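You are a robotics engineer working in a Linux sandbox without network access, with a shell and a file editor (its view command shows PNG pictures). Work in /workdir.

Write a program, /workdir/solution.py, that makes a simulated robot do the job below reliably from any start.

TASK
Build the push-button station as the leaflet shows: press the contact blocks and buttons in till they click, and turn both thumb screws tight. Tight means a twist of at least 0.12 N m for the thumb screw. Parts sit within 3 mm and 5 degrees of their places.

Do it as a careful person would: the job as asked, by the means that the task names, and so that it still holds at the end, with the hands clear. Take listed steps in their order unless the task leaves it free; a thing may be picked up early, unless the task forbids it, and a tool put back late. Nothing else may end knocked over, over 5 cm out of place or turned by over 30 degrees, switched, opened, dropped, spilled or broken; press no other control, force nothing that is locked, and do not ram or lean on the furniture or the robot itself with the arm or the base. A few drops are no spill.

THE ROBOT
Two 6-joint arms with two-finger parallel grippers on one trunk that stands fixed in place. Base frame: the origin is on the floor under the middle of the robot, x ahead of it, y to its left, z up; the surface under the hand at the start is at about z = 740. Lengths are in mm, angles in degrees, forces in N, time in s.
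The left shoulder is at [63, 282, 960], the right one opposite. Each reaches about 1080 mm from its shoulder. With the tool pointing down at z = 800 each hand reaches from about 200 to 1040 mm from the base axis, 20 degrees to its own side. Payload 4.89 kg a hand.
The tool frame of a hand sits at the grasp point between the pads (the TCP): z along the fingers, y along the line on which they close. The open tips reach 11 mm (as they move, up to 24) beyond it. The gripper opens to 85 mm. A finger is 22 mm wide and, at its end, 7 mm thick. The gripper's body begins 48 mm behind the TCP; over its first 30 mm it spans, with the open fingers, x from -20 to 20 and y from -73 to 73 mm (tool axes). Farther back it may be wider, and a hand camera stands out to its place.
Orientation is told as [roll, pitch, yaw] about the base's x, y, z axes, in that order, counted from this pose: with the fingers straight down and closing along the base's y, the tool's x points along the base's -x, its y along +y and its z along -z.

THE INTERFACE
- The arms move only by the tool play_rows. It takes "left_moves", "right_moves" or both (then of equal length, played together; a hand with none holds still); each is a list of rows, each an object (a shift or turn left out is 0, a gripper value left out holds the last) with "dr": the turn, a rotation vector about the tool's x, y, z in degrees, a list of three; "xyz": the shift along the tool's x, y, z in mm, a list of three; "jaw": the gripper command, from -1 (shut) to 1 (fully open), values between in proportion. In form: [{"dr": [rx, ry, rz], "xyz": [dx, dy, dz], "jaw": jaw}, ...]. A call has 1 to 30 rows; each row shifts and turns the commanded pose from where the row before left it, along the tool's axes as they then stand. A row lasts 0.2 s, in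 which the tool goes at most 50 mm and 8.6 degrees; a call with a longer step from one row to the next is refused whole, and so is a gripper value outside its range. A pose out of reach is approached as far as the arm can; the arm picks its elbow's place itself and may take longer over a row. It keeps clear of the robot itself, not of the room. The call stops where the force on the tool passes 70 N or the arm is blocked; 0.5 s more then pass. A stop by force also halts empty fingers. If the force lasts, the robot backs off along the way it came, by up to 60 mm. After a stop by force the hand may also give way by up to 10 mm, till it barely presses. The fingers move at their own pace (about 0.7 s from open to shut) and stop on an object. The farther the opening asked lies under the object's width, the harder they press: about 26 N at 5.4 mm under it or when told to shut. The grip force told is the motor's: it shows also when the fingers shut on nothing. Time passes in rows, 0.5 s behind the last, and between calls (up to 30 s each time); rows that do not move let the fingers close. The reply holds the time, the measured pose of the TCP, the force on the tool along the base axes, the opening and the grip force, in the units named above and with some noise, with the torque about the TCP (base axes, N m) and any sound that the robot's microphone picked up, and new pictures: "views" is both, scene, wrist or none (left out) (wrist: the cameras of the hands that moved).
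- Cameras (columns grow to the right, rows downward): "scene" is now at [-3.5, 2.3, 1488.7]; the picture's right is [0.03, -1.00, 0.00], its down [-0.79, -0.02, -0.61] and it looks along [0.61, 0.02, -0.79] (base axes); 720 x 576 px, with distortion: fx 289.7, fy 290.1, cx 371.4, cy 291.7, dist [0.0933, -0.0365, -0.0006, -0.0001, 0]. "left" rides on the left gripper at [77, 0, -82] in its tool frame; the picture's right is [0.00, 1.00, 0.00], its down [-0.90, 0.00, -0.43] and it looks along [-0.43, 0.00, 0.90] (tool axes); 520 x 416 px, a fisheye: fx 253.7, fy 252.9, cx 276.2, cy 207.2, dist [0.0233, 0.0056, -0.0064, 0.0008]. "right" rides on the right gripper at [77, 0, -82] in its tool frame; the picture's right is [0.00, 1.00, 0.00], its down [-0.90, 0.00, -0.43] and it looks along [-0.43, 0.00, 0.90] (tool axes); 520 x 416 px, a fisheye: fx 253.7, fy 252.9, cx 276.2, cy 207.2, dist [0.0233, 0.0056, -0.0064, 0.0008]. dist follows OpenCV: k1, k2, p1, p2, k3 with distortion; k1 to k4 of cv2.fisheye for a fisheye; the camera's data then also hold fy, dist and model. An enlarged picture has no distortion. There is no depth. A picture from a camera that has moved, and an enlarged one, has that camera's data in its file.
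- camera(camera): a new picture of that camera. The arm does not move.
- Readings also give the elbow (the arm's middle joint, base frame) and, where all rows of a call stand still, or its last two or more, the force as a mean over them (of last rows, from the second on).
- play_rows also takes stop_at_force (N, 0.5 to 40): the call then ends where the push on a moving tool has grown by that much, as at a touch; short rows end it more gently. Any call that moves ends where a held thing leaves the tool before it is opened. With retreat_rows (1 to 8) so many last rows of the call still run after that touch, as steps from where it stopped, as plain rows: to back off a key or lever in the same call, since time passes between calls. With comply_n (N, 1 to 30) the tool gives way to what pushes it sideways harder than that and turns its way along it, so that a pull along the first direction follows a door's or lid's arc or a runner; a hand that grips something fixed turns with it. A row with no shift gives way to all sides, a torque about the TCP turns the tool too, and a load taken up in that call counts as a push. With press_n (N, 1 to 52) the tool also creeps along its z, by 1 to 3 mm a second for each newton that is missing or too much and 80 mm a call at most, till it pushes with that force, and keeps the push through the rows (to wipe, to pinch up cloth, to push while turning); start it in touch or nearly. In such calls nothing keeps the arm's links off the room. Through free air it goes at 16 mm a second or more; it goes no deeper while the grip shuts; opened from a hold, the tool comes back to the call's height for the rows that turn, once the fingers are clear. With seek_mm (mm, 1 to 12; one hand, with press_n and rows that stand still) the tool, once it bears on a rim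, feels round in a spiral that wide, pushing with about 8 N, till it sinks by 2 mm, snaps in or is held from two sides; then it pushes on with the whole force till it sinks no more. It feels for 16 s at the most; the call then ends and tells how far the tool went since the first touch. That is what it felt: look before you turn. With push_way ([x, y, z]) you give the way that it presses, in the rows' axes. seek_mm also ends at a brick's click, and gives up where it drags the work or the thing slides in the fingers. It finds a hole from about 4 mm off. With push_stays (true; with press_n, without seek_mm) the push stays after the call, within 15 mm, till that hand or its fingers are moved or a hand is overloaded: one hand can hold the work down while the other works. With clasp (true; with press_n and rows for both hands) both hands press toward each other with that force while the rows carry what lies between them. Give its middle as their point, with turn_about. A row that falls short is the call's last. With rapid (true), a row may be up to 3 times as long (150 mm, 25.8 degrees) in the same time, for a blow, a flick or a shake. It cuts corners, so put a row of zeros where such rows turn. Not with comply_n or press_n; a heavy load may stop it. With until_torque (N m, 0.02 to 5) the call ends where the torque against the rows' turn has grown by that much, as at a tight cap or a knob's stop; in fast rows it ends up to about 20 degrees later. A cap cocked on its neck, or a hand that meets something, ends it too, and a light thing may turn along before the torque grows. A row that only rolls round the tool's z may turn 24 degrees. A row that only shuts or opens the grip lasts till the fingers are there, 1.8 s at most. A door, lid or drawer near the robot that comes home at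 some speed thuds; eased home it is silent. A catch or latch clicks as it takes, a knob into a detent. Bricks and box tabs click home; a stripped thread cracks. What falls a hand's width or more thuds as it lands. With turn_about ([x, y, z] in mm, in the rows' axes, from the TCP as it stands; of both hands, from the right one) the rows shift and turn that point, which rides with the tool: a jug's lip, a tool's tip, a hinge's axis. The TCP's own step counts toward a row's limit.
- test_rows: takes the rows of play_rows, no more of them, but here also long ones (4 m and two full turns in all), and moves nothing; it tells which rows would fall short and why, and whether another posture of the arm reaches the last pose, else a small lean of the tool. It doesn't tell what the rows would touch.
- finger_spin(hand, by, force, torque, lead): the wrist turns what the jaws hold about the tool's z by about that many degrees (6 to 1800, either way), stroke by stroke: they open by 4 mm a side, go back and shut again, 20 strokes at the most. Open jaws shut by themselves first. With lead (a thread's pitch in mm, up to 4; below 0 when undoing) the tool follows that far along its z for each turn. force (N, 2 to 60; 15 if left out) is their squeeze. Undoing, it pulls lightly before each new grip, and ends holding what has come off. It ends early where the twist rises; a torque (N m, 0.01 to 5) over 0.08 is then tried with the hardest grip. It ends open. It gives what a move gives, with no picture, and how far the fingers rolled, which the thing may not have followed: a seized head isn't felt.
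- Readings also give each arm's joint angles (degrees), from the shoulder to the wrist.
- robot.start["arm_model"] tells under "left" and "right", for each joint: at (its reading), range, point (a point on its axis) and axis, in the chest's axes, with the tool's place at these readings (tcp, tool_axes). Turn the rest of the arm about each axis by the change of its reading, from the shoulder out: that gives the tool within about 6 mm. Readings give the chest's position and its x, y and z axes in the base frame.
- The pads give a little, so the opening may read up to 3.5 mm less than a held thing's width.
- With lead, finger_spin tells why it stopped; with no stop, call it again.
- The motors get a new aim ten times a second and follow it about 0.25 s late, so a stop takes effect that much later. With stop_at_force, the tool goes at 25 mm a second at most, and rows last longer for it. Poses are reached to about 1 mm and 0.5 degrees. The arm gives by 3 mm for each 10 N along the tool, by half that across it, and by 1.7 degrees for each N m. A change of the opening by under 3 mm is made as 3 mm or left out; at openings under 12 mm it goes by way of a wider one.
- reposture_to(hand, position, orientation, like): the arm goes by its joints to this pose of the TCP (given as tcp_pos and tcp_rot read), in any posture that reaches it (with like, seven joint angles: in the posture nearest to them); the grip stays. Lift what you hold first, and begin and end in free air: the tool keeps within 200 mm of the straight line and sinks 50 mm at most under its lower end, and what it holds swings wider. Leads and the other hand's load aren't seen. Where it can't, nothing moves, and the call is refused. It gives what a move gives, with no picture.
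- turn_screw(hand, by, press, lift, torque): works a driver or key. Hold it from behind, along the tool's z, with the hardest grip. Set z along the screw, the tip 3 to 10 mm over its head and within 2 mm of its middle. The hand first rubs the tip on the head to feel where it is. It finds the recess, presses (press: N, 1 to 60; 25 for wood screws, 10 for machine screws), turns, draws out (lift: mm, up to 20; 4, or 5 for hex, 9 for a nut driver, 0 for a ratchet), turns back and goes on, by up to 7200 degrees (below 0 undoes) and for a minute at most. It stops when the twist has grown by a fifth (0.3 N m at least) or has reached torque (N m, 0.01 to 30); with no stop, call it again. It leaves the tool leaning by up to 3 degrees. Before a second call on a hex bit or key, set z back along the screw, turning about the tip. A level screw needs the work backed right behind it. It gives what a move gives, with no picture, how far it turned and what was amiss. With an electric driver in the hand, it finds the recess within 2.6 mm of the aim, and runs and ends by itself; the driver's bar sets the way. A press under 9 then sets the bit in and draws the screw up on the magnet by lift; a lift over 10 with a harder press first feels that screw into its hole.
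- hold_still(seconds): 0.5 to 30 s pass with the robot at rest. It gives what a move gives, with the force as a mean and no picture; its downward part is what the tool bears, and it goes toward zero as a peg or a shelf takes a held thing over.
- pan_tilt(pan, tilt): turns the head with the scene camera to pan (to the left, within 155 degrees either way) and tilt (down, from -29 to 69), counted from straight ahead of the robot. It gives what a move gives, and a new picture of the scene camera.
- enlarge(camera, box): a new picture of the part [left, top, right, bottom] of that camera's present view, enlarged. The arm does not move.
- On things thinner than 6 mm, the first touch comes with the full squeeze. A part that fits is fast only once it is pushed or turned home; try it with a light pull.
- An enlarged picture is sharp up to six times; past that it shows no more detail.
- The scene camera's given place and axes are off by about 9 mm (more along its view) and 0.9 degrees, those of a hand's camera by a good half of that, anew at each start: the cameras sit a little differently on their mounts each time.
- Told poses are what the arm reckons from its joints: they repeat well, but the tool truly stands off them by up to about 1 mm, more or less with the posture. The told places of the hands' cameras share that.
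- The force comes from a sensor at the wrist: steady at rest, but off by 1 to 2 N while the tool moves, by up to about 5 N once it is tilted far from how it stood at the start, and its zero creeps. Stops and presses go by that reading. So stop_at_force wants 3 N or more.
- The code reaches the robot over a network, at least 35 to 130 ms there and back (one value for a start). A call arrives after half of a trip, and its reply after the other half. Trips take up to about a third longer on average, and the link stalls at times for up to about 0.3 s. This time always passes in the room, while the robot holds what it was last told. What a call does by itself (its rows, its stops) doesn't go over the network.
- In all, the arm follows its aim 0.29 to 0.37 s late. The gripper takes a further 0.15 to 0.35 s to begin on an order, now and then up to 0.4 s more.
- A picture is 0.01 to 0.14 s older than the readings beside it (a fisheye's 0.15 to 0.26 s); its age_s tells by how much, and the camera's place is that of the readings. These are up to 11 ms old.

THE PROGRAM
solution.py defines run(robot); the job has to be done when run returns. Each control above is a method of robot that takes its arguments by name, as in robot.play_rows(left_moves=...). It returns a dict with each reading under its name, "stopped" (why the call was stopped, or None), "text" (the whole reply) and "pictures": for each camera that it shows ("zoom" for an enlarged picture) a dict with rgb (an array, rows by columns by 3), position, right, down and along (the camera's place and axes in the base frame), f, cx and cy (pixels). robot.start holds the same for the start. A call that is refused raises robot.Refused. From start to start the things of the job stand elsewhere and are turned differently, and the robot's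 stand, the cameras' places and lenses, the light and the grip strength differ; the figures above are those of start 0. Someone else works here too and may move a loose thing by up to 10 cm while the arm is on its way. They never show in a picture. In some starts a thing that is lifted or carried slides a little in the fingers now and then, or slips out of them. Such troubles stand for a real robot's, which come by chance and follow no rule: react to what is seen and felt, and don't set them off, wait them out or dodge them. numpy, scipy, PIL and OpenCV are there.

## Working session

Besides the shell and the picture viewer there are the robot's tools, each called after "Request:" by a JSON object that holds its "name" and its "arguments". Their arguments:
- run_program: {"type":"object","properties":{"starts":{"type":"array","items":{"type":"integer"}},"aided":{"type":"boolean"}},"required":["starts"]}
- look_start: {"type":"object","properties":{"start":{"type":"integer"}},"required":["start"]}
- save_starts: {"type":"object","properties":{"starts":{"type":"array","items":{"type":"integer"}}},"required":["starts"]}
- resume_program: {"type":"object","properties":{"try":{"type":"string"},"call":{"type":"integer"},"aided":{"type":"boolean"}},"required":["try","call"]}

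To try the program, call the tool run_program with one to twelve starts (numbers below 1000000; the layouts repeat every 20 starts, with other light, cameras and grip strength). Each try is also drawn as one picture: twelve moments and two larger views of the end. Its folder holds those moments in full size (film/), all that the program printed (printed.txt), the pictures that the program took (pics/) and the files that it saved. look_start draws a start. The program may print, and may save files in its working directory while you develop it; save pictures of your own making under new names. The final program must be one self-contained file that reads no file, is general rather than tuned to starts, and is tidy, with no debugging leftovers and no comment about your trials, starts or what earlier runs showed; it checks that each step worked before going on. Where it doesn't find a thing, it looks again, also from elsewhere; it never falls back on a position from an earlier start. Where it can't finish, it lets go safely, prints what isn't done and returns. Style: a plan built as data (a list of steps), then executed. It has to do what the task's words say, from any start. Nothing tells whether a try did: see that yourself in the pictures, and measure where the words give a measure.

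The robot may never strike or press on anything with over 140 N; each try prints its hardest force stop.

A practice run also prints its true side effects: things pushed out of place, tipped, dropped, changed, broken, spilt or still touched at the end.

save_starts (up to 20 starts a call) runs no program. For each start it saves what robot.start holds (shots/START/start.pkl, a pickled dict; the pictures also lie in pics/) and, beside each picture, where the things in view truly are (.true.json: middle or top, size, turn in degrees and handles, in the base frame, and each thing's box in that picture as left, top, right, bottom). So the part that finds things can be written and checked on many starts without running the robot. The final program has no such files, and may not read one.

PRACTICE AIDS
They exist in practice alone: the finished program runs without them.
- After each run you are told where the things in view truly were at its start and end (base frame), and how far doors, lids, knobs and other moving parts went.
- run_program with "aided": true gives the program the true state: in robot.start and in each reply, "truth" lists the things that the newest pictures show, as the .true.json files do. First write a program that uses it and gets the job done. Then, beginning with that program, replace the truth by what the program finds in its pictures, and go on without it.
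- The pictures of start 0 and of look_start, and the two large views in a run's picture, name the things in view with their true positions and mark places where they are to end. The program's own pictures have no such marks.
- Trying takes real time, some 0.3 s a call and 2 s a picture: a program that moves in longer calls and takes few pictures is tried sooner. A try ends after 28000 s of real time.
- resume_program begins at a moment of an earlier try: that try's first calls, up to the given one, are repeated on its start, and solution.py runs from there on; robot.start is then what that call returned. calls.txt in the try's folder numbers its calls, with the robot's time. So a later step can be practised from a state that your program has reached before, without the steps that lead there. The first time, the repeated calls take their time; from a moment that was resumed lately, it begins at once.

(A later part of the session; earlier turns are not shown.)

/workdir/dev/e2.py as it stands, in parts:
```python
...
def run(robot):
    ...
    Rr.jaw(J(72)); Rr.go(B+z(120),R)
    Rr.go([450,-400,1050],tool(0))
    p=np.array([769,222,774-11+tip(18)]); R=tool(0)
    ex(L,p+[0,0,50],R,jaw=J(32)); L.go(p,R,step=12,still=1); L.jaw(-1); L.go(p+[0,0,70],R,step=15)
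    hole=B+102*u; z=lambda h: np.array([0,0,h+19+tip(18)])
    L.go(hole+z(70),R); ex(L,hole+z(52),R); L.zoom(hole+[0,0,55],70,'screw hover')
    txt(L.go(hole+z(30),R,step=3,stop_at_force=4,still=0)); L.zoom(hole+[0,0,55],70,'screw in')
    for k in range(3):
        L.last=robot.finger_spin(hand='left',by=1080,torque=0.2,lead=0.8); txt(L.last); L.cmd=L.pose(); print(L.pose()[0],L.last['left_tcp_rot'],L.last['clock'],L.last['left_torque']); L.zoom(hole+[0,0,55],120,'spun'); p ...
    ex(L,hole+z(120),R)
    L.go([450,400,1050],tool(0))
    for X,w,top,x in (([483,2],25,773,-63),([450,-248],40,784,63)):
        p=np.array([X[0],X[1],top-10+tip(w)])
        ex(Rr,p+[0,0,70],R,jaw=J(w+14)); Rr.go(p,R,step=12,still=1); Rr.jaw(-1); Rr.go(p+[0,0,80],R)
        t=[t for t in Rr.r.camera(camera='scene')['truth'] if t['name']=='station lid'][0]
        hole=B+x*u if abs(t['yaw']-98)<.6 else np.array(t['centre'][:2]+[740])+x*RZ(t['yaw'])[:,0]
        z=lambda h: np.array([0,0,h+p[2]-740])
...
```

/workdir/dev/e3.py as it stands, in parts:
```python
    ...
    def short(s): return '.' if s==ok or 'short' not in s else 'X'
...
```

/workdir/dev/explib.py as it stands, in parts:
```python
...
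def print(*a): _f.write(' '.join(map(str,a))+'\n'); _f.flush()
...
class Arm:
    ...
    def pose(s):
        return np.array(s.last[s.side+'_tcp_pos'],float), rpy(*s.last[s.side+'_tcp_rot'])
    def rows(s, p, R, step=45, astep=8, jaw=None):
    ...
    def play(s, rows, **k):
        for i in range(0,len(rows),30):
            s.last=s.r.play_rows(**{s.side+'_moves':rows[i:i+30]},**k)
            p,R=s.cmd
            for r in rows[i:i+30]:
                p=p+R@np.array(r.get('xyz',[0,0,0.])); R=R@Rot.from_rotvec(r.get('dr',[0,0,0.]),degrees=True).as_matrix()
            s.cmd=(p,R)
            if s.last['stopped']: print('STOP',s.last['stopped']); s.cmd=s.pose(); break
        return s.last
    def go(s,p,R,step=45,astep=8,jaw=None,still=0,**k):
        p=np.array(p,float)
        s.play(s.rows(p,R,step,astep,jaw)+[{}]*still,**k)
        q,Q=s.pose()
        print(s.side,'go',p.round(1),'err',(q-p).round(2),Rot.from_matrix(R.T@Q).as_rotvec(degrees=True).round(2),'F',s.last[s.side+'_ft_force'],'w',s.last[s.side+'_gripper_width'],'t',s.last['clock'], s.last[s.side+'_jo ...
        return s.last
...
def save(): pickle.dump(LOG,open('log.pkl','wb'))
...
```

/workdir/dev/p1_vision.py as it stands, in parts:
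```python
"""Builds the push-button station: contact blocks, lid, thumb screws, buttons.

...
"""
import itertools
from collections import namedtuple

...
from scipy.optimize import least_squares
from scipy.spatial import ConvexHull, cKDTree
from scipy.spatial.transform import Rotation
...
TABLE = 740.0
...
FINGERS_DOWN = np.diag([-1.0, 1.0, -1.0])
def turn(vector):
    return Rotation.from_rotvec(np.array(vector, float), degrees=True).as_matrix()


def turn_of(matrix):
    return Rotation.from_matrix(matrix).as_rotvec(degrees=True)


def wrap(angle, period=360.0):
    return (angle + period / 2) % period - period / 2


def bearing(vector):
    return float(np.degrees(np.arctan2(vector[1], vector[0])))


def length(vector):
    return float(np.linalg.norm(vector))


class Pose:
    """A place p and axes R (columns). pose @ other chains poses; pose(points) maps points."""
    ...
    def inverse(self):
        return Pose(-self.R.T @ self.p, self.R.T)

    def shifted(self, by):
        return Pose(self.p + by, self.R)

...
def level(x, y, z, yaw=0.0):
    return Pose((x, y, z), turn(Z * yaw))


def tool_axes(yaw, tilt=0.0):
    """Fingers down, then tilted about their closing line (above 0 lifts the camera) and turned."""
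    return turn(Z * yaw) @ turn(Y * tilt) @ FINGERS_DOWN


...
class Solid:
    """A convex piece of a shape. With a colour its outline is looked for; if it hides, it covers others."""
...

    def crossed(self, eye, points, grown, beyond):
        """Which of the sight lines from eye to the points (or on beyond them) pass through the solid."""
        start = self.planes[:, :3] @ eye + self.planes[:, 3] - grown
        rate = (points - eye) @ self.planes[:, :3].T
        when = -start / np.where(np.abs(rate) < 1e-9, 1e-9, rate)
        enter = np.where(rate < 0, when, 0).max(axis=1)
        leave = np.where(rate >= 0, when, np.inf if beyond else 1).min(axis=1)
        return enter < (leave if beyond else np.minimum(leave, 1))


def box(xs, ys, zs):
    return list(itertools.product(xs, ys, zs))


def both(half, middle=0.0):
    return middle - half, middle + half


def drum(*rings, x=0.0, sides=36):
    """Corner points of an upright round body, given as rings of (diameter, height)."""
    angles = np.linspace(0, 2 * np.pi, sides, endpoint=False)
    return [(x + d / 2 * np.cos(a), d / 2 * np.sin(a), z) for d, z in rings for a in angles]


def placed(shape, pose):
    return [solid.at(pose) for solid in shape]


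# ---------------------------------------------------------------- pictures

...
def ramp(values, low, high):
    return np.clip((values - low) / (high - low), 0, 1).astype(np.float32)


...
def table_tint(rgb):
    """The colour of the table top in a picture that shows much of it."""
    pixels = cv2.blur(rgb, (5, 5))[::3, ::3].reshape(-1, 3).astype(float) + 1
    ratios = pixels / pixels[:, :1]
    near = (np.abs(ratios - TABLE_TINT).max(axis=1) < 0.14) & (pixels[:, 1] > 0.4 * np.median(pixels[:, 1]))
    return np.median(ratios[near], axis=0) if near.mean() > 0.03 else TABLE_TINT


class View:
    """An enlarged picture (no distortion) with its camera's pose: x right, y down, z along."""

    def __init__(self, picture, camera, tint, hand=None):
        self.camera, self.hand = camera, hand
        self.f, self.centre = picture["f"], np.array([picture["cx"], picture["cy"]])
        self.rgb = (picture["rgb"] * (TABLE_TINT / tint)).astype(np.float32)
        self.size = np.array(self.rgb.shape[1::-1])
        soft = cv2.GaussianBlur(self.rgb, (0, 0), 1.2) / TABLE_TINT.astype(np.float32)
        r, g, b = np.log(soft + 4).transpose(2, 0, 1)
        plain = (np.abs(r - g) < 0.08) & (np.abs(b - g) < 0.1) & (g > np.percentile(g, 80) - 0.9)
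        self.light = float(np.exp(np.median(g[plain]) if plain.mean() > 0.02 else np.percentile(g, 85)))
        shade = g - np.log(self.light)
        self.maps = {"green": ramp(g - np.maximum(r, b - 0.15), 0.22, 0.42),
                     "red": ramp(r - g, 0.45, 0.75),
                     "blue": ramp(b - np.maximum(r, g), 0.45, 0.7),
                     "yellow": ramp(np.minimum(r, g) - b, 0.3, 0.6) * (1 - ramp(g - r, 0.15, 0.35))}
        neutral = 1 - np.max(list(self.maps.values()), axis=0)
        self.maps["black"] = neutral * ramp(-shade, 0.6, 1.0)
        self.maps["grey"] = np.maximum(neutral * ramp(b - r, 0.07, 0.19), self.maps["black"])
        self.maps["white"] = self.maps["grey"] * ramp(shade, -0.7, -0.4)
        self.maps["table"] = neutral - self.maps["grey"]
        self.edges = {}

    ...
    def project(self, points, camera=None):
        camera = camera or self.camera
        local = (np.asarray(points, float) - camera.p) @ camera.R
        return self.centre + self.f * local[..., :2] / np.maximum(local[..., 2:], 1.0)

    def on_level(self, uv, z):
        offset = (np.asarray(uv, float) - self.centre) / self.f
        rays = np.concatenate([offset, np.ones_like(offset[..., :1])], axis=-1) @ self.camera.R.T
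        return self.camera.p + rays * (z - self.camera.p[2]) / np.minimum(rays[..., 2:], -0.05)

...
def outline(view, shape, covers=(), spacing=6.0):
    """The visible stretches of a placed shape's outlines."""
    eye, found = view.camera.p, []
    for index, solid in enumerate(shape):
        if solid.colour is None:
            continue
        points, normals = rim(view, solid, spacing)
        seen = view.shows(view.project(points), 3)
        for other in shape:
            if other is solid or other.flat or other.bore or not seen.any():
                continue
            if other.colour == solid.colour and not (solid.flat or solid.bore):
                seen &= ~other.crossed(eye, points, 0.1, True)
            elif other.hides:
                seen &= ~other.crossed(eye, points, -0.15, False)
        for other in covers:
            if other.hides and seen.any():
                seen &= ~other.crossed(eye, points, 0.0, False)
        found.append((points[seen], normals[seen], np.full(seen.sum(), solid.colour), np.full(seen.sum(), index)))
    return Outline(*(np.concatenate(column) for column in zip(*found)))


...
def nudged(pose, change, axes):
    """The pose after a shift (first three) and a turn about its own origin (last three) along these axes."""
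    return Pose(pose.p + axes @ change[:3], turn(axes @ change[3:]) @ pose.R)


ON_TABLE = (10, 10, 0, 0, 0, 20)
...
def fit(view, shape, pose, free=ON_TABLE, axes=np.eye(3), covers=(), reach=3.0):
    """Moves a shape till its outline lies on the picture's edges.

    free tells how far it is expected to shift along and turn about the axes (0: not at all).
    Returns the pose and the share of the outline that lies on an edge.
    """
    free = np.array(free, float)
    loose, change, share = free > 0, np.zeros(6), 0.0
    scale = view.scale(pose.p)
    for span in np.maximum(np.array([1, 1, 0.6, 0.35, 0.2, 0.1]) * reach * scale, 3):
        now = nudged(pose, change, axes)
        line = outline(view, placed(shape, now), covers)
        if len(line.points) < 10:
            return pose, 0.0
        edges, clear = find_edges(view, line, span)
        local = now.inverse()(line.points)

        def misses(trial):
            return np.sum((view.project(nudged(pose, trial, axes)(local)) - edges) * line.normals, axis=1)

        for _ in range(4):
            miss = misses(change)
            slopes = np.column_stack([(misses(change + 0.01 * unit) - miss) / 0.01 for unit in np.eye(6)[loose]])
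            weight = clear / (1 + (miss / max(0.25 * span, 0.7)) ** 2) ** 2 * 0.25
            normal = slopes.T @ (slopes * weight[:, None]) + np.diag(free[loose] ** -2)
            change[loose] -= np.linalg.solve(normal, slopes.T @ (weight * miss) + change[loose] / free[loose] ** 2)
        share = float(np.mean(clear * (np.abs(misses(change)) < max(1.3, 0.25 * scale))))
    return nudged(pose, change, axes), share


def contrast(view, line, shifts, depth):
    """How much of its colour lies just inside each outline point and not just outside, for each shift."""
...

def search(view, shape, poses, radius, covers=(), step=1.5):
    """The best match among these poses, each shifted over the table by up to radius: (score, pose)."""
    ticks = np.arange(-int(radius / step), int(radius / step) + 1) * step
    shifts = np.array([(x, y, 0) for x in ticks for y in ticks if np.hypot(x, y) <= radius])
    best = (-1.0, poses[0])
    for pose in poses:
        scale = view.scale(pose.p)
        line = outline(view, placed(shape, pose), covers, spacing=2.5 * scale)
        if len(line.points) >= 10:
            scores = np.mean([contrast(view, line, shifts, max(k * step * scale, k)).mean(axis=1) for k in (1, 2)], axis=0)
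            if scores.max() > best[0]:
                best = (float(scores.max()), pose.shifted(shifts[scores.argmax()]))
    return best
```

```bash
cd /workdir
cat > dev/p2_parts.py <<'E'


# ---------------------------------------------------------------- the parts

FLOOR, RIM, DECK = 4.0, 22.0, 48.0
SEATS = (-63.0, -21.0, 21.0, 63.0)
HOLES = (-102.0, 102.0)
SIDES = (-1, 1)

Grip = namedtuple("Grip", "tips width")
Rest = namedtuple("Rest", "grip pose period")


class Kind:
    """A sort of thing.

    shape: its solids, with z up from the middle of its foot; the first one is what gives it away.
    rests: the ways it can lie on the table, with the grip that suits and its period about the vertical.
    grips: by name, where the finger tips go and how wide it is there.
    """

    def __init__(self, name, shape, rests, grips=None, patch=None):
        self.name, self.shape, self.rests, self.grips = name, shape, rests, grips
        self.colour, self.middle = shape[0].colour, shape[0].points.mean(axis=0)
        self.patch = patch or tuple(np.ptp(shape[0].points, axis=0)[:2])
        self.skin = np.vstack([solid.skin() for solid in shape if solid.hides])


class Thing:
    def __init__(self, kind, pose, rest=None, score=0.0):
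        self.kind, self.pose, self.rest, self.score = kind, pose, rest or kind.rests[0], score

    @property
    def shape(self):
        return placed(self.kind.shape, self.pose)

    @property
    def skin(self):
        return self.pose(self.kind.skin)

    @property
    def middle(self):
        return self.pose(self.kind.middle)


def from_top(height, width, yaw=90):
    return Grip(Pose(Z * height, tool_axes(yaw)), width)


def from_side(height, depth, width):
    return Grip(Pose((depth, 0, height), turn(Y * -90) @ FINGERS_DOWN), width)


def from_below(height, width):
    return Grip(Pose(Z * height, turn(Y * 180) @ FINGERS_DOWN), width)


def resting(grip, shape, lean, period=360):
    points = np.vstack([solid.points for solid in shape]) @ turn(lean).T
    return Rest(grip, Pose(Z * -points[:, 2].min(), turn(lean)), period)


def block(colour):
    shape = [Solid(colour, box(both(5.8), both(14.8), (0,)) + box(both(7), both(16), (1.2, 25))),
             Solid("black", box(both(3), both(4), (25, 28)))]
    rests = [resting("side", shape, Y * 90), Rest("top", Pose(), 180), resting("end", shape, X * 90)]
    grips = {"top": from_top(13, 14), "side": from_side(12.5, 4, 32),
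             "end": Grip(Pose((0, 4, 14), turn(X * -90) @ tool_axes(90)), 14)}
    return Kind(colour + " block", shape, rests, grips, patch=(27, 27))


BARREL = Solid("black", drum((20, 0), (22, 1), (22, 14)))


def button(colour):
    cap = Solid(colour, drum((25, 22.5), (25, 31.5), (23, 32.7), (12, 33)))
    collar = Solid("black", drum((30, 14), (30, 19.5)))
    shape = ([collar, cap] if colour == "white" else [cap, collar]) + [
        BARREL, Solid(None, drum((30, 19.5), (30, 21.5), (28, 22.5)))]
    rests = [Rest("top", Pose(), 0), resting("side", shape, Y * 90), resting("end", shape, Y * 180, 0)]
    grips = {"top": from_top(24, 25), "side": from_side(9, 7, 30), "end": from_below(10, 22)}
    return Kind(colour + " button", shape, rests, grips)


def mushroom():
    shape = [Solid("red", drum((34, 28), (40, 30), (40, 37), (36, 41), (22, 43.3), (8, 44))),
             Solid("black", drum((30, 14), (30, 22))), BARREL, Solid(None, drum((18, 22), (18, 28)))]
    rests = [Rest("top", Pose(), 0), resting("side", shape, Y * 73), resting("end", shape, Y * 180, 0)]
    grips = {"top": from_top(28, 39.5), "side": from_side(10, 6, 30), "end": from_below(10, 22)}
    return Kind("mushroom button", shape, rests, grips)


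def screw():
    shape = [Solid("black", drum((17.7, 16), (17.7, 30))), Solid("grey", drum((5, 0), (5, 16), sides=12))]
    rests = [Rest("top", Pose(Z * 4), 0), resting("side", shape, Y * 90), resting("side", shape, Y * 68),
             resting("end", shape, Y * 180, 0)]
    grips = {"top": from_top(20, 17.7), "side": from_side(9.5, 3, 17.7), "end": from_below(11, 5)}
    return Kind("thumb screw", shape, rests, grips)


def lid():
    shape = [Solid("yellow", box(both(115), both(29), (0, 26)), hides=False),
             Solid(None, box(both(115), both(29), (0, 22)))]
    for x, colour in zip(SEATS, ("green", "blue", "white", "red")):
        shape.append(Solid(colour, box(both(15, x), (-26, -19), (26.01,))))
        shape.append(Solid("grey", drum((22.8, 22.2), (22.8, 26), x=x), bore=True))
    shape += [Solid("grey", drum((6.2, 22.2), (6.2, 26), x=x, sides=16), bore=True) for x in HOLES]
    return Kind("lid", shape, [Rest("top", Pose(), 360)], {"top": from_top(8, 58, 0)})


def base():
    shape = [Solid("grey", box(both(115), both(29), (0, RIM)), hides=False),
             Solid("grey", [(-x, y, z + 12) for y, z, x in drum((15, 115), (15, 128), (9, 132), sides=12)])]
    for end, hole in zip(SIDES, HOLES):
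        shape += [Solid(None, box(both(115), (26.5 * end, 29 * end), (0, RIM))),
                  Solid("grey", box((94.5 * end, 110 * end), both(12), (FLOOR, 43.4))),
                  Solid("black", drum((5.7, 43.41), x=hole, sides=16))]
        shape += [Solid("grey", box((100.5 * end, 112.7 * end), (15.5 * side, 26 * side), (FLOOR, 29))
                        + box((103.5 * end, 109.7 * end), (18.5 * side, 23 * side), (34,))) for side in SIDES]
    for x, colour in zip(SEATS, ("green", "green", "green", "red")):
        shape.append(Solid(colour, box(both(6, x), both(14), (FLOOR,))))
        for side in SIDES:
            shape += [Solid(None, box((x + 7.3 * side, x + 10 * side), both(12), (FLOOR - 1, FLOOR + 4))),
                      Solid(None, box(both(5, x), (16.3 * side, 19 * side), (FLOOR - 1, FLOOR + 4)))]
    return Kind("base", shape, [Rest("top", Pose(), 360)], {"top": Grip(Pose((-1, 0, 4), tool_axes(0)), 58)})


GREEN_BLOCK, RED_BLOCK = block("green"), block("red")
GREEN_BUTTON, BLUE_BUTTON, WHITE_BUTTON = button("green"), button("blue"), button("white")
MUSHROOM, SCREW, LID, BASE = mushroom(), screw(), lid(), base()
STAND = Kind("screw stand", [Solid("grey", box(both(45), both(20), (0, 20)))], [Rest(None, Pose(), 180)])
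LEAFLET = Kind("leaflet", [Solid("white", box(both(210), (0, 2), (0,)) + box(both(210), (135, 137), (265,)))],
               [Rest(None, Pose(), 360)])


def tip_of(opening):
    """How far the finger tips stand beyond the TCP."""
    return float(np.sqrt(57.5 ** 2 - (opening / 2 - 5.7) ** 2) - 33.2)


@functools.lru_cache(maxsize=None)
def fingers(opening):
    """The two fingers in the tool frame."""
    tip, half = tip_of(opening), opening / 2
    shape = []
    for side in SIDES:
        def slab(width, inner, outer, z):
            return box(both(width), (side * inner, side * outer), (z,))
        shape += [Solid(None, slab(11, half, half + 7.5, tip) + slab(11, half, half + 7.5, tip - 38)),
                  Solid(None, slab(8, half + 7, half + 14, tip - 16) + slab(8, half + 7, half + 14, tip - 38)),
                  Solid(None, slab(19.5, half + 2, half + 14, tip - 38) + slab(19.5, half + 2, half + 32, tip - 51)
                        + slab(19.5, 4, half + 32, -52))]
    return shape


BODY = [Solid(None, box(both(20), both(48), (-48, -78))),
        Solid(None, drum((86, -78), (90, -190), sides=12)),
        Solid(None, drum((125, -190), (125, -310), sides=12)),
        Solid(None, box((20, 98), both(20), (-112, -72)))]


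# ---------------------------------------------------------------- finding things

CELL = 3.0
NEUTRAL = ("black", "grey", "white")


def table_grid(low, high):
    """Table points between two corners, as rows by columns by 2."""
    return np.stack(np.meshgrid(*(np.arange(a, b, CELL) for a, b in zip(low, high)), indexing="ij"), axis=-1)


def seen_at(view, image, grid, height):
    """A map of the picture laid out on the grid, as if all it shows lay at this height."""
    uv = view.project(np.dstack([grid, np.full(grid.shape[:2], TABLE + height)])).astype(np.float32)
    return cv2.remap(image, uv, None, cv2.INTER_LINEAR, borderMode=cv2.BORDER_CONSTANT)


def silhouette(view, solids, margin):
    mask = np.zeros(view.size[::-1], np.uint8)
    for solid in solids:
        hull = cv2.convexHull(np.clip(view.project(solid.points), -1e4, 1e4).astype(np.int32))
        cv2.fillConvexPoly(mask, hull, 1)
        cv2.polylines(mask, [hull], True, 1, 1 + 2 * int(margin * view.scale(solid.points[0])))
    return mask


def unexplained(view, colour, known):
    """The map of a colour without what these things account for."""
    family = NEUTRAL if colour in NEUTRAL else (colour,)
    solids = [solid for thing in known for solid in thing.shape
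              if thing.kind is LEAFLET or solid.colour in family or colour == "table"]
    image = 1 - view.maps[colour] if colour == "table" else view.maps[colour]
    return image * (1 - silhouette(view, solids, 3))


def patches(view, kind, grid, known, count):
    """Up to count places where a patch of the kind's colour and size shows: (point, heading)."""
    height = kind.rests[0].pose(kind.middle)[2]
    plan = seen_at(view, unexplained(view, kind.colour, known), grid, height)
    half = np.array(kind.patch) / 2
    ticks = np.arange(-int(length(half) / CELL) - 6, int(length(half) / CELL) + 7) * CELL
    offsets = np.stack(np.meshgrid(ticks, ticks, indexing="ij"), axis=-1)
    yaws = np.arange(0, 180, 6) if half[0] > 1.5 * half[1] else [0]
    answers = []
    for yaw in yaws:
        outside = (np.abs(offsets @ turn(Z * yaw)[:2, :2]) - half).max(axis=-1)
        inner, ring = outside < 0, (outside > 6) & (outside < 15)
        answers.append(cv2.filter2D(plan, -1, (inner / inner.sum() - ring / ring.sum()).astype(np.float32)))
    best, found = np.max(answers, axis=0), []
    while len(found) < count and best.max() > 0.14:
        cell = np.unravel_index(best.argmax(), best.shape)
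        found.append((np.append(grid[cell], TABLE + height), yaws[np.argmax([a[cell] for a in answers])]))
        best[np.linalg.norm(grid - grid[cell], axis=-1) < 1.5 * half[1] + 8] = 0
    return found


def likeness(view, thing, covers=()):
    """From about 0 (nothing there) to 1: how well the picture shows this thing at its pose."""
    scale = view.scale(thing.middle)
    line = outline(view, thing.shape, covers, spacing=max(scale, 2))
    if len(line.points) < 10:
        return 0.0
    return float(np.mean([contrast(view, line, [(0, 0, 0)], max(mm * scale, pixels)) for mm, pixels in ((1, 1.5), (2.5, 3))]))


def identify(view, kind, point, yaw, covers, rests):
    """The rest and pose of this kind that best match a patch."""
    pixel, matches = view.project(point), []
    for rest in rests:
        if kind.patch[0] > 1.5 * kind.patch[1]:
            yaws, radius = [yaw + half + off for half in range(0, rest.period, 180) for off in (-3, 0, 3)], 9
        else:
            yaws, radius = np.arange(0, max(rest.period, 1), 15), 7.5 if kind.colour != "black" else 12
        middle = view.on_level(pixel, TABLE + rest.pose(kind.middle)[2])
        poses = [level(0, 0, TABLE, angle) @ rest.pose for angle in yaws]
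        poses = [pose.shifted(middle - pose(kind.middle)) for pose in poses]
        matches += [Thing(kind, pose, rest, score) for score, pose in search(view, kind.shape, poses, radius, covers)[:3]]
    best = sorted(matches, key=lambda thing: -thing.score)[:4]
    return max((refitted(view, thing, covers) for thing in best if thing.score > 0.7 * best[0].score),
               key=lambda thing: thing.score, default=Thing(kind, Pose(point)))


def refitted(view, thing, covers=(), free=ON_TABLE, reach=3.0):
    free = free[:5] + (free[5] * bool(thing.rest.period),)
    thing = Thing(thing.kind, fit(view, thing.kind.shape, thing.pose, free, covers=covers, reach=reach), thing.rest)
    thing.score = likeness(view, thing, covers)
    return thing
E
python3 - <<'E'
s=open('/workdir/dev/p1_vision.py').read()
s=s.replace("import itertools\n","import functools\nimport itertools\n")
s=s.replace("from scipy.spatial import ConvexHull, cKDTree","from scipy.spatial import ConvexHull")
s=s.replace('''    def crossed(self''','''    def distance(self, points):
        """About how far points lie outside the solid (below 0: inside)."""
        return (points @ self.planes[:, :3].T + self.planes[:, 3]).max(axis=1)

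    def skin(self):
        """Points spread over the surface."""
        low, high = self.points.min(axis=0), self.points.max(axis=0)
        spacing = 6.0 if length(high - low) < 300 else 10.0
        ticks = [np.linspace(a, b, int((b - a) / spacing) + 2) for a, b in zip(low, high)]
        points = np.array(list(itertools.product(*ticks)))
        return np.vstack([self.points[::2], points[np.abs(self.distance(points) + 1.5) < 2.5]])

    def crossed(self''')
s=s.replace('''    Returns the pose and the share of the outline that lies on an edge.
''','')
s=s.replace("loose, change, share = free > 0, np.zeros(6), 0.0","loose, change = free > 0, np.zeros(6)")
s=s.replace("            return pose, 0.0\n","            return pose\n")
s=s.replace('''        share = float(np.mean(clear * (np.abs(misses(change)) < max(1.3, 0.25 * scale))))
    return nudged(pose, change, axes), share''','''    return nudged(pose, change, axes)''')
i=s.index("def search(")
s=s[:i]+'''def search(view, shape, poses, radius, covers=(), step=1.5):
    """Each pose shifted over the table by up to radius to where it matches best: (score, pose), best first."""
    ticks = np.arange(-int(radius / step), int(radius / step) + 1) * step
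    shifts = np.array([(x, y, 0) for x in ticks for y in ticks if np.hypot(x, y) <= radius])
    found = []
    for pose in poses:
        scale = view.scale(pose.p)
        line = outline(view, placed(shape, pose), covers, spacing=2.5 * scale)
        if len(line.points) >= 10:
            scores = sum(contrast(view, line, shifts, k * max(step * scale, 1.5)).mean(axis=1) for k in (1, 2)) / 2
            found.append((float(scores.max()), pose.shifted(shifts[scores.argmax()])))
    return sorted(found, key=lambda match: -match[0])
'''
open('/workdir/dev/p1_vision.py','w').write(s)
E
cat > dev/lib.py <<'E'
"""dev: executes the program parts in one namespace"""
import pickle, glob, json, time, os
from PIL import Image
_D='/workdir/dev/'
for _f in sorted(glob.glob(_D+'p[0-9]_*.py')): exec(compile(open(_f).read(),_f,'exec'))
def campose(p):
    A=np.column_stack([p['right'],p['down'],p['along']]); U,_,V=np.linalg.svd(A)
    return Pose(p['position'],U@V)
def draw(view, shapes, covers=(), size=None, r=1):
    im=np.clip(view.rgb*170/view.light,0,255).astype(np.uint8).copy()
    for sh in shapes:
        l=outline(view,sh,covers,spacing=4)
        for u,v in view.project(l.points): cv2.circle(im,(int(round(u)),int(round(v))),r,(255,0,255),-1)
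    return im if size is None else cv2.resize(im,(size,int(size*im.shape[0]/im.shape[1])),interpolation=cv2.INTER_AREA)
def classes(view):
    cols=dict(green=(0,200,0),red=(230,0,0),blue=(0,0,255),yellow=(240,220,0),table=(150,110,70))
    im=sum(view.maps[k][...,None]*np.array(c) for k,c in cols.items())
    im=im+(view.maps['grey']-view.maps['black']-view.maps['white']).clip(0,1)[...,None]*110+view.maps['white'][...,None]*255
    return im.clip(0,255).astype(np.uint8)
def sheet(ims,cols,out='/workdir/pics/m.png'):
    h=max(i.shape[0] for i in ims); w=max(i.shape[1] for i in ims)
    W=np.zeros((h*((len(ims)+cols-1)//cols),w*cols,3),np.uint8)
    for k,i in enumerate(ims): W[k//cols*h:k//cols*h+i.shape[0],k%cols*w:k%cols*w+i.shape[1]]=i
    Image.fromarray(W).save(out)
E
cd dev && cat > t1.py <<'E'
from lib import *
ims=[]
for s in (1,2,3,4,8,15):
    L=pickle.load(open(f'/workdir/runs/007_start{s}/log.pkl','rb'))
    p=L[1]['pic']; v=View(p,campose(p),table_tint(p['rgb'])); print(s,table_tint(p['rgb']).round(2),v.light)
    ims+=[cv2.resize(x[60:480],None,fx=.6,fy=.6,interpolation=cv2.INTER_AREA) for x in (p['rgb'],classes(v))]
sheet(ims,4)
E
python3 t1.py
```

```text
1 [1.   0.9  0.71] 168.26148986816406
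2 [1.   0.91 0.73] 172.428955078125
3 [1.   0.92 0.75] 151.39996337890625
4 [1.   0.94 0.74] 204.61395263671875
8 [1.   0.93 0.77] 154.0669708251953
15 [1.   0.93 0.74] 199.1913299560547
```

View /workdir/pics/m.png

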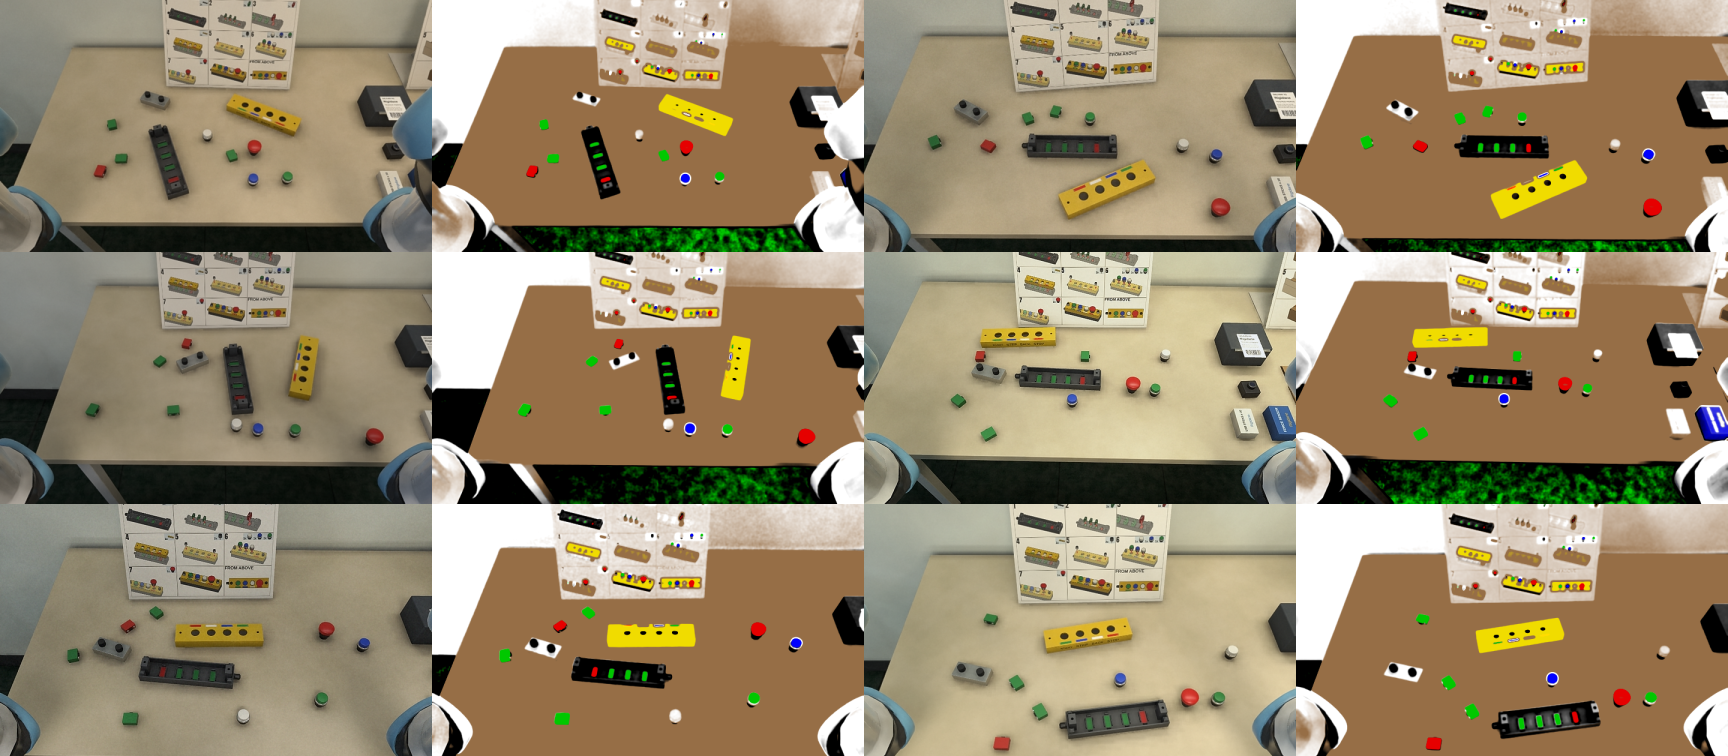

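```bash
cd /workdir/dev && python3 - <<'E'
s=open('p1_vision.py').read()
s=s.replace("ramp(b - r, 0.07, 0.19)","ramp(b - r, 0.045, 0.13)")
i=s.index("def search(")
s=s[:i]+'''def search(view, shape, poses, radius, covers=(), step=1.5, plane=(X, Y)):
    """Each pose shifted in the plane by up to radius to where it matches best: (score, pose), best first."""
    ticks = np.arange(-int(radius / step), int(radius / step) + 1) * step
    shifts = np.array([(a, b) for a in ticks for b in ticks if np.hypot(a, b) <= radius]) @ np.array(plane)
    found = []
    for pose in poses:
        scale = view.scale(pose.p)
        line = outline(view, placed(shape, pose), covers, spacing=1.7 * step * scale)
        if len(line.points) >= 10:
            scores = sum(contrast(view, line, shifts, k * max(step * scale, 1.5)).mean(axis=1) for k in (1, 2)) / 2
            found.append((float(scores.max()), pose.shifted(shifts[scores.argmax()])))
    return sorted(found, key=lambda match: -match[0])
'''
s=s.replace('''    def __init__(self, picture, camera, tint, hand=None):
        self.camera, self.hand = camera, hand
''','''    def __init__(self, picture, camera, tint, covers=()):
        self.camera, self.covers = camera, list(covers)
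''')
s=s.replace("        for other in covers:\n","        for other in itertools.chain(view.covers, covers):\n")
s=s.replace("import namedtuple","import Counter, namedtuple")
open('p1_vision.py','w').write(s)
E
cat > p3_robot.py <<'E'


# ---------------------------------------------------------------- the robot

class Setback(Exception):
    """Something did not go as planned; the step may be tried again."""


class Unreachable(Setback):
    """This hand cannot get there."""


class Link:
    """The robot, its newest readings and the sounds heard since they were last cleared."""

    def __init__(self, robot):
        self.robot, self.readings, self.sounds = robot, dict(robot.start), ""

    def call(self, control, **arguments):
        try:
            reply = getattr(self.robot, control)(**arguments)
        except self.robot.Refused as refusal:
            raise Setback(f"{control} was refused: {refusal}") from None
        self.readings.update(reply)
        self.sounds += str(reply.get("heard", ""))
        return reply


def camera_of(picture):
    axes = np.column_stack([picture["right"], picture["down"], picture["along"]])
    return Pose(picture["position"], Rotation.from_matrix(axes).as_matrix())


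class Head:
    """The scene camera, turned to the table."""

    def __init__(self, link):
        self.link, self.error, self.view = link, Pose(), None
        self.whole = link.call("pan_tilt", pan=0, tilt=55)["pictures"]["scene"]

    def look(self):
        """Enlargements of the table, side by side, as one view."""
        whole = self.whole
        local = camera_of(whole).inverse()(box(WORK_X, WORK_Y, (TABLE,)))
        uv = (whole["cx"], whole["cy"]) + whole["f"] * local[:, :2] / local[:, 2:]
        size = np.array(whole["rgb"].shape[1::-1])
        low, high = np.maximum(uv.min(axis=0) - 8, 0), np.minimum(uv.max(axis=0) + 8, size)
        middle = (low[0] + high[0]) / 2
        tiles = [self.link.call("enlarge", camera="scene", box=[int(a), int(low[1]), int(b), int(high[1])])["pictures"]["zoom"]
                 for a, b in ((low[0], middle + 6), (middle - 6, high[0]))]
        first = tiles[0]
        zoom = first["f"] / tiles[1]["f"]
        shift = np.array([first["cx"], first["cy"]]) - zoom * np.array([tiles[1]["cx"], tiles[1]["cy"]])
        canvas = (int(shift[0] + zoom * tiles[1]["rgb"].shape[1]), first["rgb"].shape[0])
        rgb = cv2.warpAffine(tiles[1]["rgb"], np.column_stack([zoom * np.eye(2), shift]), canvas, borderMode=cv2.BORDER_REPLICATE)
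        seam = int(shift[0] + first["rgb"].shape[1]) // 2
        rgb[:, :seam] = first["rgb"][:, :seam]
        self.view = View(dict(first, rgb=rgb), camera_of(first) @ self.error, table_tint(rgb))
        return self.view

    def correct(self, pairs):
        """Learns how the camera sits on its mount from things it placed, paired with where a hand camera found them."""
        pixels = np.vstack([self.view.project(seen.pose(seen.kind.shape[0].points)) for seen, _ in pairs])
        points = np.vstack([found.pose(found.kind.shape[0].points) for _, found in pairs])

        def misses(change):
            camera = self.view.camera @ Pose(change[:3], turn(change[3:]))
            return np.append(self.view.project(points, camera) - pixels, change / (9, 9, 12, 0.9, 0.9, 0.9))

        change = least_squares(misses, np.zeros(6), loss="soft_l1").x
        self.error = self.error @ Pose(change[:3], turn(change[3:]))


WORK_X, WORK_Y = (225.0, 900.0), (-540.0, 540.0)
SHOULDER, WRIST_BEHIND, WRIST_ASIDE = (60.0, 420.0), 242.0, 134.0


class Hand:
    """One arm with its gripper and camera. load is the thing it holds, with its pose in the tool frame."""

    def __init__(self, link, side):
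        self.link, self.side, self.load = link, side, None
        self.sign = 1 if side == "left" else -1
        self.shoulder = np.array(SHOULDER) * (1, self.sign)
        self.home = Pose((400, 310 * self.sign, 1280), tool_axes(0))
        self.whole = link.robot.start["pictures"][side]
        self.mount = self.pose.inverse() @ camera_of(self.whole)
        self.tint = table_tint(self.whole["rgb"])

    @property
    def pose(self):
        angles = self.link.readings[self.side + "_tcp_rot"]
        return Pose(self.link.readings[self.side + "_tcp_pos"],
                    Rotation.from_euler("xyz", angles, degrees=True).as_matrix() @ FINGERS_DOWN)

    @property
    def opening(self):
        return float(self.link.readings[self.side + "_gripper_width"])

    @property
    def held(self):
        """The load as a thing in the base frame."""
        return Thing(self.load.kind, self.pose @ self.load.pose, self.load.rest)

    def span(self, point):
        return length(point[:2] - self.shoulder)

    def solids(self, opening=None):
        shape = fingers(round(self.opening if opening is None else opening)) + BODY
        return shape + ([s for s in self.load.shape if s.colour and not s.flat and not s.bore] if self.load else [])

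    def room(self, pose, points, opening=None):
        """How near the hand and its load would come to these points, up to 30 mm."""
        local = pose.inverse()(points)
        local = local[(np.abs(local - (0, 0, -110)) < (165, 130, 230)).all(axis=1)]
        return min(solid.distance(local).min(initial=30.0) for solid in self.solids(opening))

    def wrist(self, pose):
        """A pose's lean from straight down, its yaw, and its roll from the middle of the wrist's range."""
        axis = np.cross(-Z, pose.R[:, 2])
        lean = axis / max(length(axis), 1e-9) * np.degrees(np.arctan2(length(axis), -pose.R[2, 2]))
        out = pose(Z * -WRIST_BEHIND)[:2] - self.shoulder
        middle = bearing(out) + self.sign * np.degrees(np.arcsin(min(WRIST_ASIDE / length(out), 1)))
        roll = wrap(Pose(R=turn(-lean) @ pose.R).yaw - middle)
        return lean, middle + roll, roll

    def course(self, way, step=45.0, swing=8.0):
        """Poses from the present one along the way, so that the wrist stays within its range."""
        poses = [self.pose]
        for goal in way:
            start = poses[-1]
            (lean0, yaw0, _), (lean1, yaw1, _) = self.wrist(start), self.wrist(goal)
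            count = int(max(length(goal.p - start.p) / step, np.hypot(yaw1 - yaw0, length(lean1 - lean0)) / swing)) + 1
            poses += [Pose(start.p + t * (goal.p - start.p), turn(lean0 + t * (lean1 - lean0)) @ tool_axes(yaw0 + t * (yaw1 - yaw0)))
                      for t in np.arange(1, count + 1) / count]
        return poses

    def rows(self, way, step=45.0, swing=8.0):
        poses = self.course(way, step, swing)
        steps = [a.inverse() @ b for a, b in zip(poses, poses[1:])]
        return [{"xyz": step.p.tolist(), "dr": turn_of(step.R).tolist()} for step in steps]

    def can_follow(self, way):
        reply = self.link.call("test_rows", **{self.side + "_moves": self.rows(way, 150, 40)[:30]})
        return "fall short" not in reply["text"]

    def play(self, rows, **options):
        """Plays rows; returns why they were stopped, or None."""
        for first in range(0, len(rows), 30):
            stopped = self.link.call("play_rows", **{self.side + "_moves": rows[first:first + 30]}, **options)["stopped"]
            if self.load and not self.holds(self.load.kind.grips[self.load.rest.grip].width):
                name, self.load = self.load.kind.name, None
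                raise Setback(f"the {name} slipped out of the {self.side} hand")
            if stopped:
                return stopped
        return None

    def holds(self, width):
        return width - min(4.5, 0.7 * width) < self.opening < width + 3

    def follow(self, way, within=1.5, opening=None, step=45.0):
        """Goes through free air along the way and ends at rest, within so many mm of its last pose if it can."""
        for _ in range(3):
            rows = self.rows(way, step) + [{}]
            if opening is not None:
                rows[0]["jaw"] = opening / 42.5 - 1
            stopped = self.play(rows)
            if stopped:
                raise Setback(f"the {self.side} hand was held up: {stopped}")
            way, miss = way[-1:], way[-1].inverse() @ self.pose
            if length(miss.p) < within and length(turn_of(miss.R)) < max(within, 0.6):
                return
        if length(miss.p) > 4 or length(turn_of(miss.R)) > 3:
            raise Unreachable(f"the {self.side} hand does not get there")

    def feel(self, goal, force=6.0):
        """Goes slowly to the goal or till it touches; returns how far it stayed short."""
        self.play(self.rows([goal], step=4.0) + [{}], stop_at_force=force)
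        return length(self.pose.p - goal.p)

    def press(self, force, seek=None):
        """Pushes along the fingers; with seek it first feels round for the way in."""
        self.play([{}] * (2 if seek else 10), press_n=force, **({"seek_mm": seek} if seek else {}))

    def open(self, opening):
        self.load = None
        self.play([{"jaw": min(opening / 42.5 - 1, 1.0)}])

    def shut(self):
        self.play([{"jaw": -1.0}])

    def take(self, thing):
        """Shuts on a thing with the grip of its rest, which centres it between the fingers."""
        grip = thing.kind.grips[thing.rest.grip]
        self.shut()
        if not self.holds(grip.width):
            found = self.opening
            self.open(max(found, grip.width) + 10)
            raise Setback(f"the fingers met {found:.0f} mm instead of the {thing.kind.name}")
        tips = self.pose.inverse() @ thing.pose @ grip.tips
        pitch = np.degrees(np.arctan2(tips.R[0, 2], tips.R[2, 2]))
        squared = Pose(tips.p * (1, 0, 1), turn(Y * pitch) @ turn(Z * (180 if tips.R[1, 1] < 0 else 0)))
        self.load = Thing(thing.kind, squared @ grip.tips.inverse(), thing.rest)

    def look(self, point, width):
        """An enlarged picture of so many mm round a point."""
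        camera = self.pose @ self.mount
        local = camera.inverse()(point)
        aside = max(length(local[:2]), 1e-6)
        middle = (self.whole["cx"], self.whole["cy"]) + self.whole["f"] * np.arctan2(aside, local[2]) * local[:2] / aside
        size = np.array(self.whole["rgb"].shape[1::-1])
        half = min(self.whole["f"] * np.arctan(width / 2 / length(local)), size.min() / 2 - 1)
        middle = np.clip(middle, half, size - half)
        picture = self.link.call("enlarge", camera=self.side, box=[int(v) for v in (*(middle - half), *(middle + half))])
        covers = placed(fingers(round(self.opening)) + BODY[:1], self.pose)
        return View(picture["pictures"]["zoom"], camera, self.tint, covers)

    def check_load(self, view):
        """Measures how the load sits; it can slide along the pads and turn between them."""
        kind, tool = self.load.kind, self.pose
        pivot = tool @ Pose(Z * (tip_of(self.opening) - 6))
        shape = placed(kind.shape, pivot.inverse() @ self.held.pose)

        def sitting(start):
            found = fit(view, shape, start, (3, 0.4, 2, 0.3, 4, 0.3), tool.R, reach=2.0)
            thing = Thing(kind, found @ pivot.inverse() @ self.held.pose, self.load.rest)
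            thing.score = likeness(view, thing)
            return thing

        starts = search(view, shape, [pivot @ Pose(R=turn(Y * pitch)) for pitch in range(-30, 31, 10)], 10,
                        plane=tool.R.T[::2])
        unmoved = sitting(pivot)
        best = max((sitting(start) for _, start in starts[:2]), key=lambda thing: thing.score, default=unmoved)
        if best.score < unmoved.score + 0.05:
            best = unmoved
        if best.score < 0.25:
            raise Setback(f"the {kind.name} does not sit in the fingers as it should")
        self.load.pose = tool.inverse() @ best.pose
E
cat > p4_bench.py <<'E'


# ---------------------------------------------------------------- the table

SURE = 0.42


def assembled(fitted):
    """The station as a kind of its own, with these parts in their places."""
    parts = [solid for kind, place in fitted for solid in placed(kind.shape, place)]
    if not any(kind is LID for kind, _ in fitted):
        return Kind("station", BASE.shape + parts, BASE.rests, BASE.grips)
    outside = [solid for solid in parts if solid.points[:, 2].max() > 40]
    return Kind("station", outside + BASE.shape[:2] + [Solid(None, BASE.shape[0].points)], BASE.rests, BASE.grips)


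def find(view, wanted, grid, known=(), least=SURE):
    """The things of the wanted kinds (a Counter) that show within the grid, beside those already known."""
    wanted, found = Counter(wanted), []
    for colour in dict.fromkeys(kind.colour for kind in wanted):
        kinds = [kind for kind in wanted if kind.colour == colour]
        for patch in dict.fromkeys(kind.patch for kind in kinds):
            others, options = [*known, *found], []
            for point, yaw in patches(view, next(k for k in kinds if k.patch == patch), grid, others, sum(wanted[k] for k in kinds) + 2):
                covers = [solid for thing in others if length(thing.middle - point) < 170 for solid in thing.shape]
                options.append(max((identify(view, kind, point, yaw, covers, kind.rests) for kind in kinds), key=lambda thing: thing.score))
            for thing in sorted(options, key=lambda thing: -thing.score):
                if thing.score > least and wanted[thing.kind] > 0 and all(length(thing.middle - other.middle) > 15 for other in found):
                    wanted[thing.kind] -= 1
                    found.append(thing)
    return found
E
cat > t2.py <<'E'
from lib import *
ims=[]
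def tname(k): return {'green block':'contact block','red block':'contact block','lid':'station lid','station':'station base','base':'station base'}.get(k, 'push button' if k.endswith('n button') or k.endswith('e button') else k)
for s in (1,2,3,4,8,15):
    L=pickle.load(open(f'/workdir/runs/007_start{s}/log.pkl','rb'))
    p=L[1]['pic']; v=View(p,campose(p),table_tint(p['rgb'])); t0=time.time()
    c=search(v,LEAFLET.shape,[level(760,0,TABLE,y) for y in range(-110,-69,5)],260,step=10)
    lf=refitted(v,Thing(LEAFLET,c[0][1]),reach=10); print(s,'leaflet',round(c[0][0],2),round(lf.score,2),lf.pose.p.round(),round(lf.pose.yaw),round(time.time()-t0,1))
    grid=table_grid((235,-450),(850,540))
    F=find(v,{LID:1,BASE:1,GREEN_BLOCK:3,GREEN_BUTTON:1,RED_BLOCK:1,MUSHROOM:1,BLUE_BUTTON:1,WHITE_BUTTON:1,SCREW:2,STAND:1},grid,[lf],least=.1)
    print(round(time.time()-t0,1),[(t.kind.name[:9],t.rest.grip,round(t.score,2)) for t in F])
    ims.append(draw(v,[t.shape for t in F+[lf]],r=0)[60:480])
sheet(ims,2)
E
python3 t2.py
```

```text
1 leaflet 0.42 0.45 [769. -35. 740.] -92 0.6
9.0 [('lid', 'top', 0.5), ('base', 'top', 0.78), ('screw sta', None, 0.19), ('green blo', 'end', 0.76), ('green blo', 'end', 0.73), ('green blo', 'end', 0.7), ('green but', 'top', 0.7), ('mushroom ', 'top', 0.81), ('red block', 'end', 0.66), ('blue butt', 'top', 0.61), ('thumb scr', 'side', 0.98), ('thumb scr', 'side', 0.98), ('white but', 'side', 0.27)]
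2 leaflet 0.43 0.35 [738. -17. 740.] -82 0.3
7.0 [('lid', 'top', 0.6), ('base', 'top', 0.86), ('screw sta', None, 0.37), ('green but', 'top', 0.79), ('green blo', 'end', 0.74), ('green blo', 'end', 0.73), ('green blo', 'end', 0.73), ('mushroom ', 'top', 0.87), ('red block', 'side', 0.7), ('blue butt', 'top', 0.76), ('thumb scr', 'side', 1.0), ('thumb scr', 'side', 0.92), ('white but', 'end', 0.31)]
3 leaflet 0.41 0.47 [809. -29. 740.] -89 0.6
9.0 [('lid', 'top', 0.52), ('base', 'top', 0.82), ('screw sta', None, 0.37), ('green blo', 'side', 0.82), ('green blo', 'side', 0.74), ('green but', 'top', 0.74), ('green blo', 'side', 0.66), ('mushroom ', 'top', 0.83), ('red block', 'end', 0.63), ('blue butt', 'top', 0.71), ('thumb scr', 'side', 0.49), ('thumb scr', 'side', 0.47)]
4 leaflet 0.38 0.34 [812.  -6. 740.] -90 0.4
8.9 [('lid', 'top', 0.53), ('base', 'top', 0.92), ('screw sta', None, 0.45), ('green blo', 'side', 0.84), ('green blo', 'side', 0.82), ('green but', 'top', 0.8), ('green blo', 'end', 0.78), ('mushroom ', 'top', 0.91), ('red block', 'side', 0.7), ('blue butt', 'top', 0.74), ('thumb scr', 'side', 0.95), ('thumb scr', 'side', 0.46), ('white but', 'top', 0.67)]
8 leaflet 0.4 0.3 [704.  48. 740.] -89 0.4
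6.5 [('lid', 'top', 0.6), ('base', 'top', 0.93), ('screw sta', None, 0.49), ('green blo', 'side', 0.87), ('green blo', 'side', 0.84), ('green blo', 'side', 0.84), ('green but', 'top', 0.76), ('mushroom ', 'top', 0.89), ('red block', 'side', 0.63), ('blue butt', 'top', 0.8), ('thumb scr', 'side', 0.56), ('thumb scr', 'side', 0.49), ('white but', 'end', 0.44)]
15 leaflet 0.42 0.35 [700. -32. 740.] -89 0.4
6.9 [('lid', 'top', 0.64), ('base', 'top', 0.91), ('screw sta', None, 0.35), ('green blo', 'end', 0.8), ('green blo', 'side', 0.76), ('green but', 'top', 0.75), ('green blo', 'side', 0.75), ('mushroom ', 'top', 0.89), ('red block', 'end', 0.76), ('blue butt', 'top', 0.69), ('thumb scr', 'side', 0.9), ('thumb scr', 'side', 0.5), ('white but', 'side', 0.33)]
```

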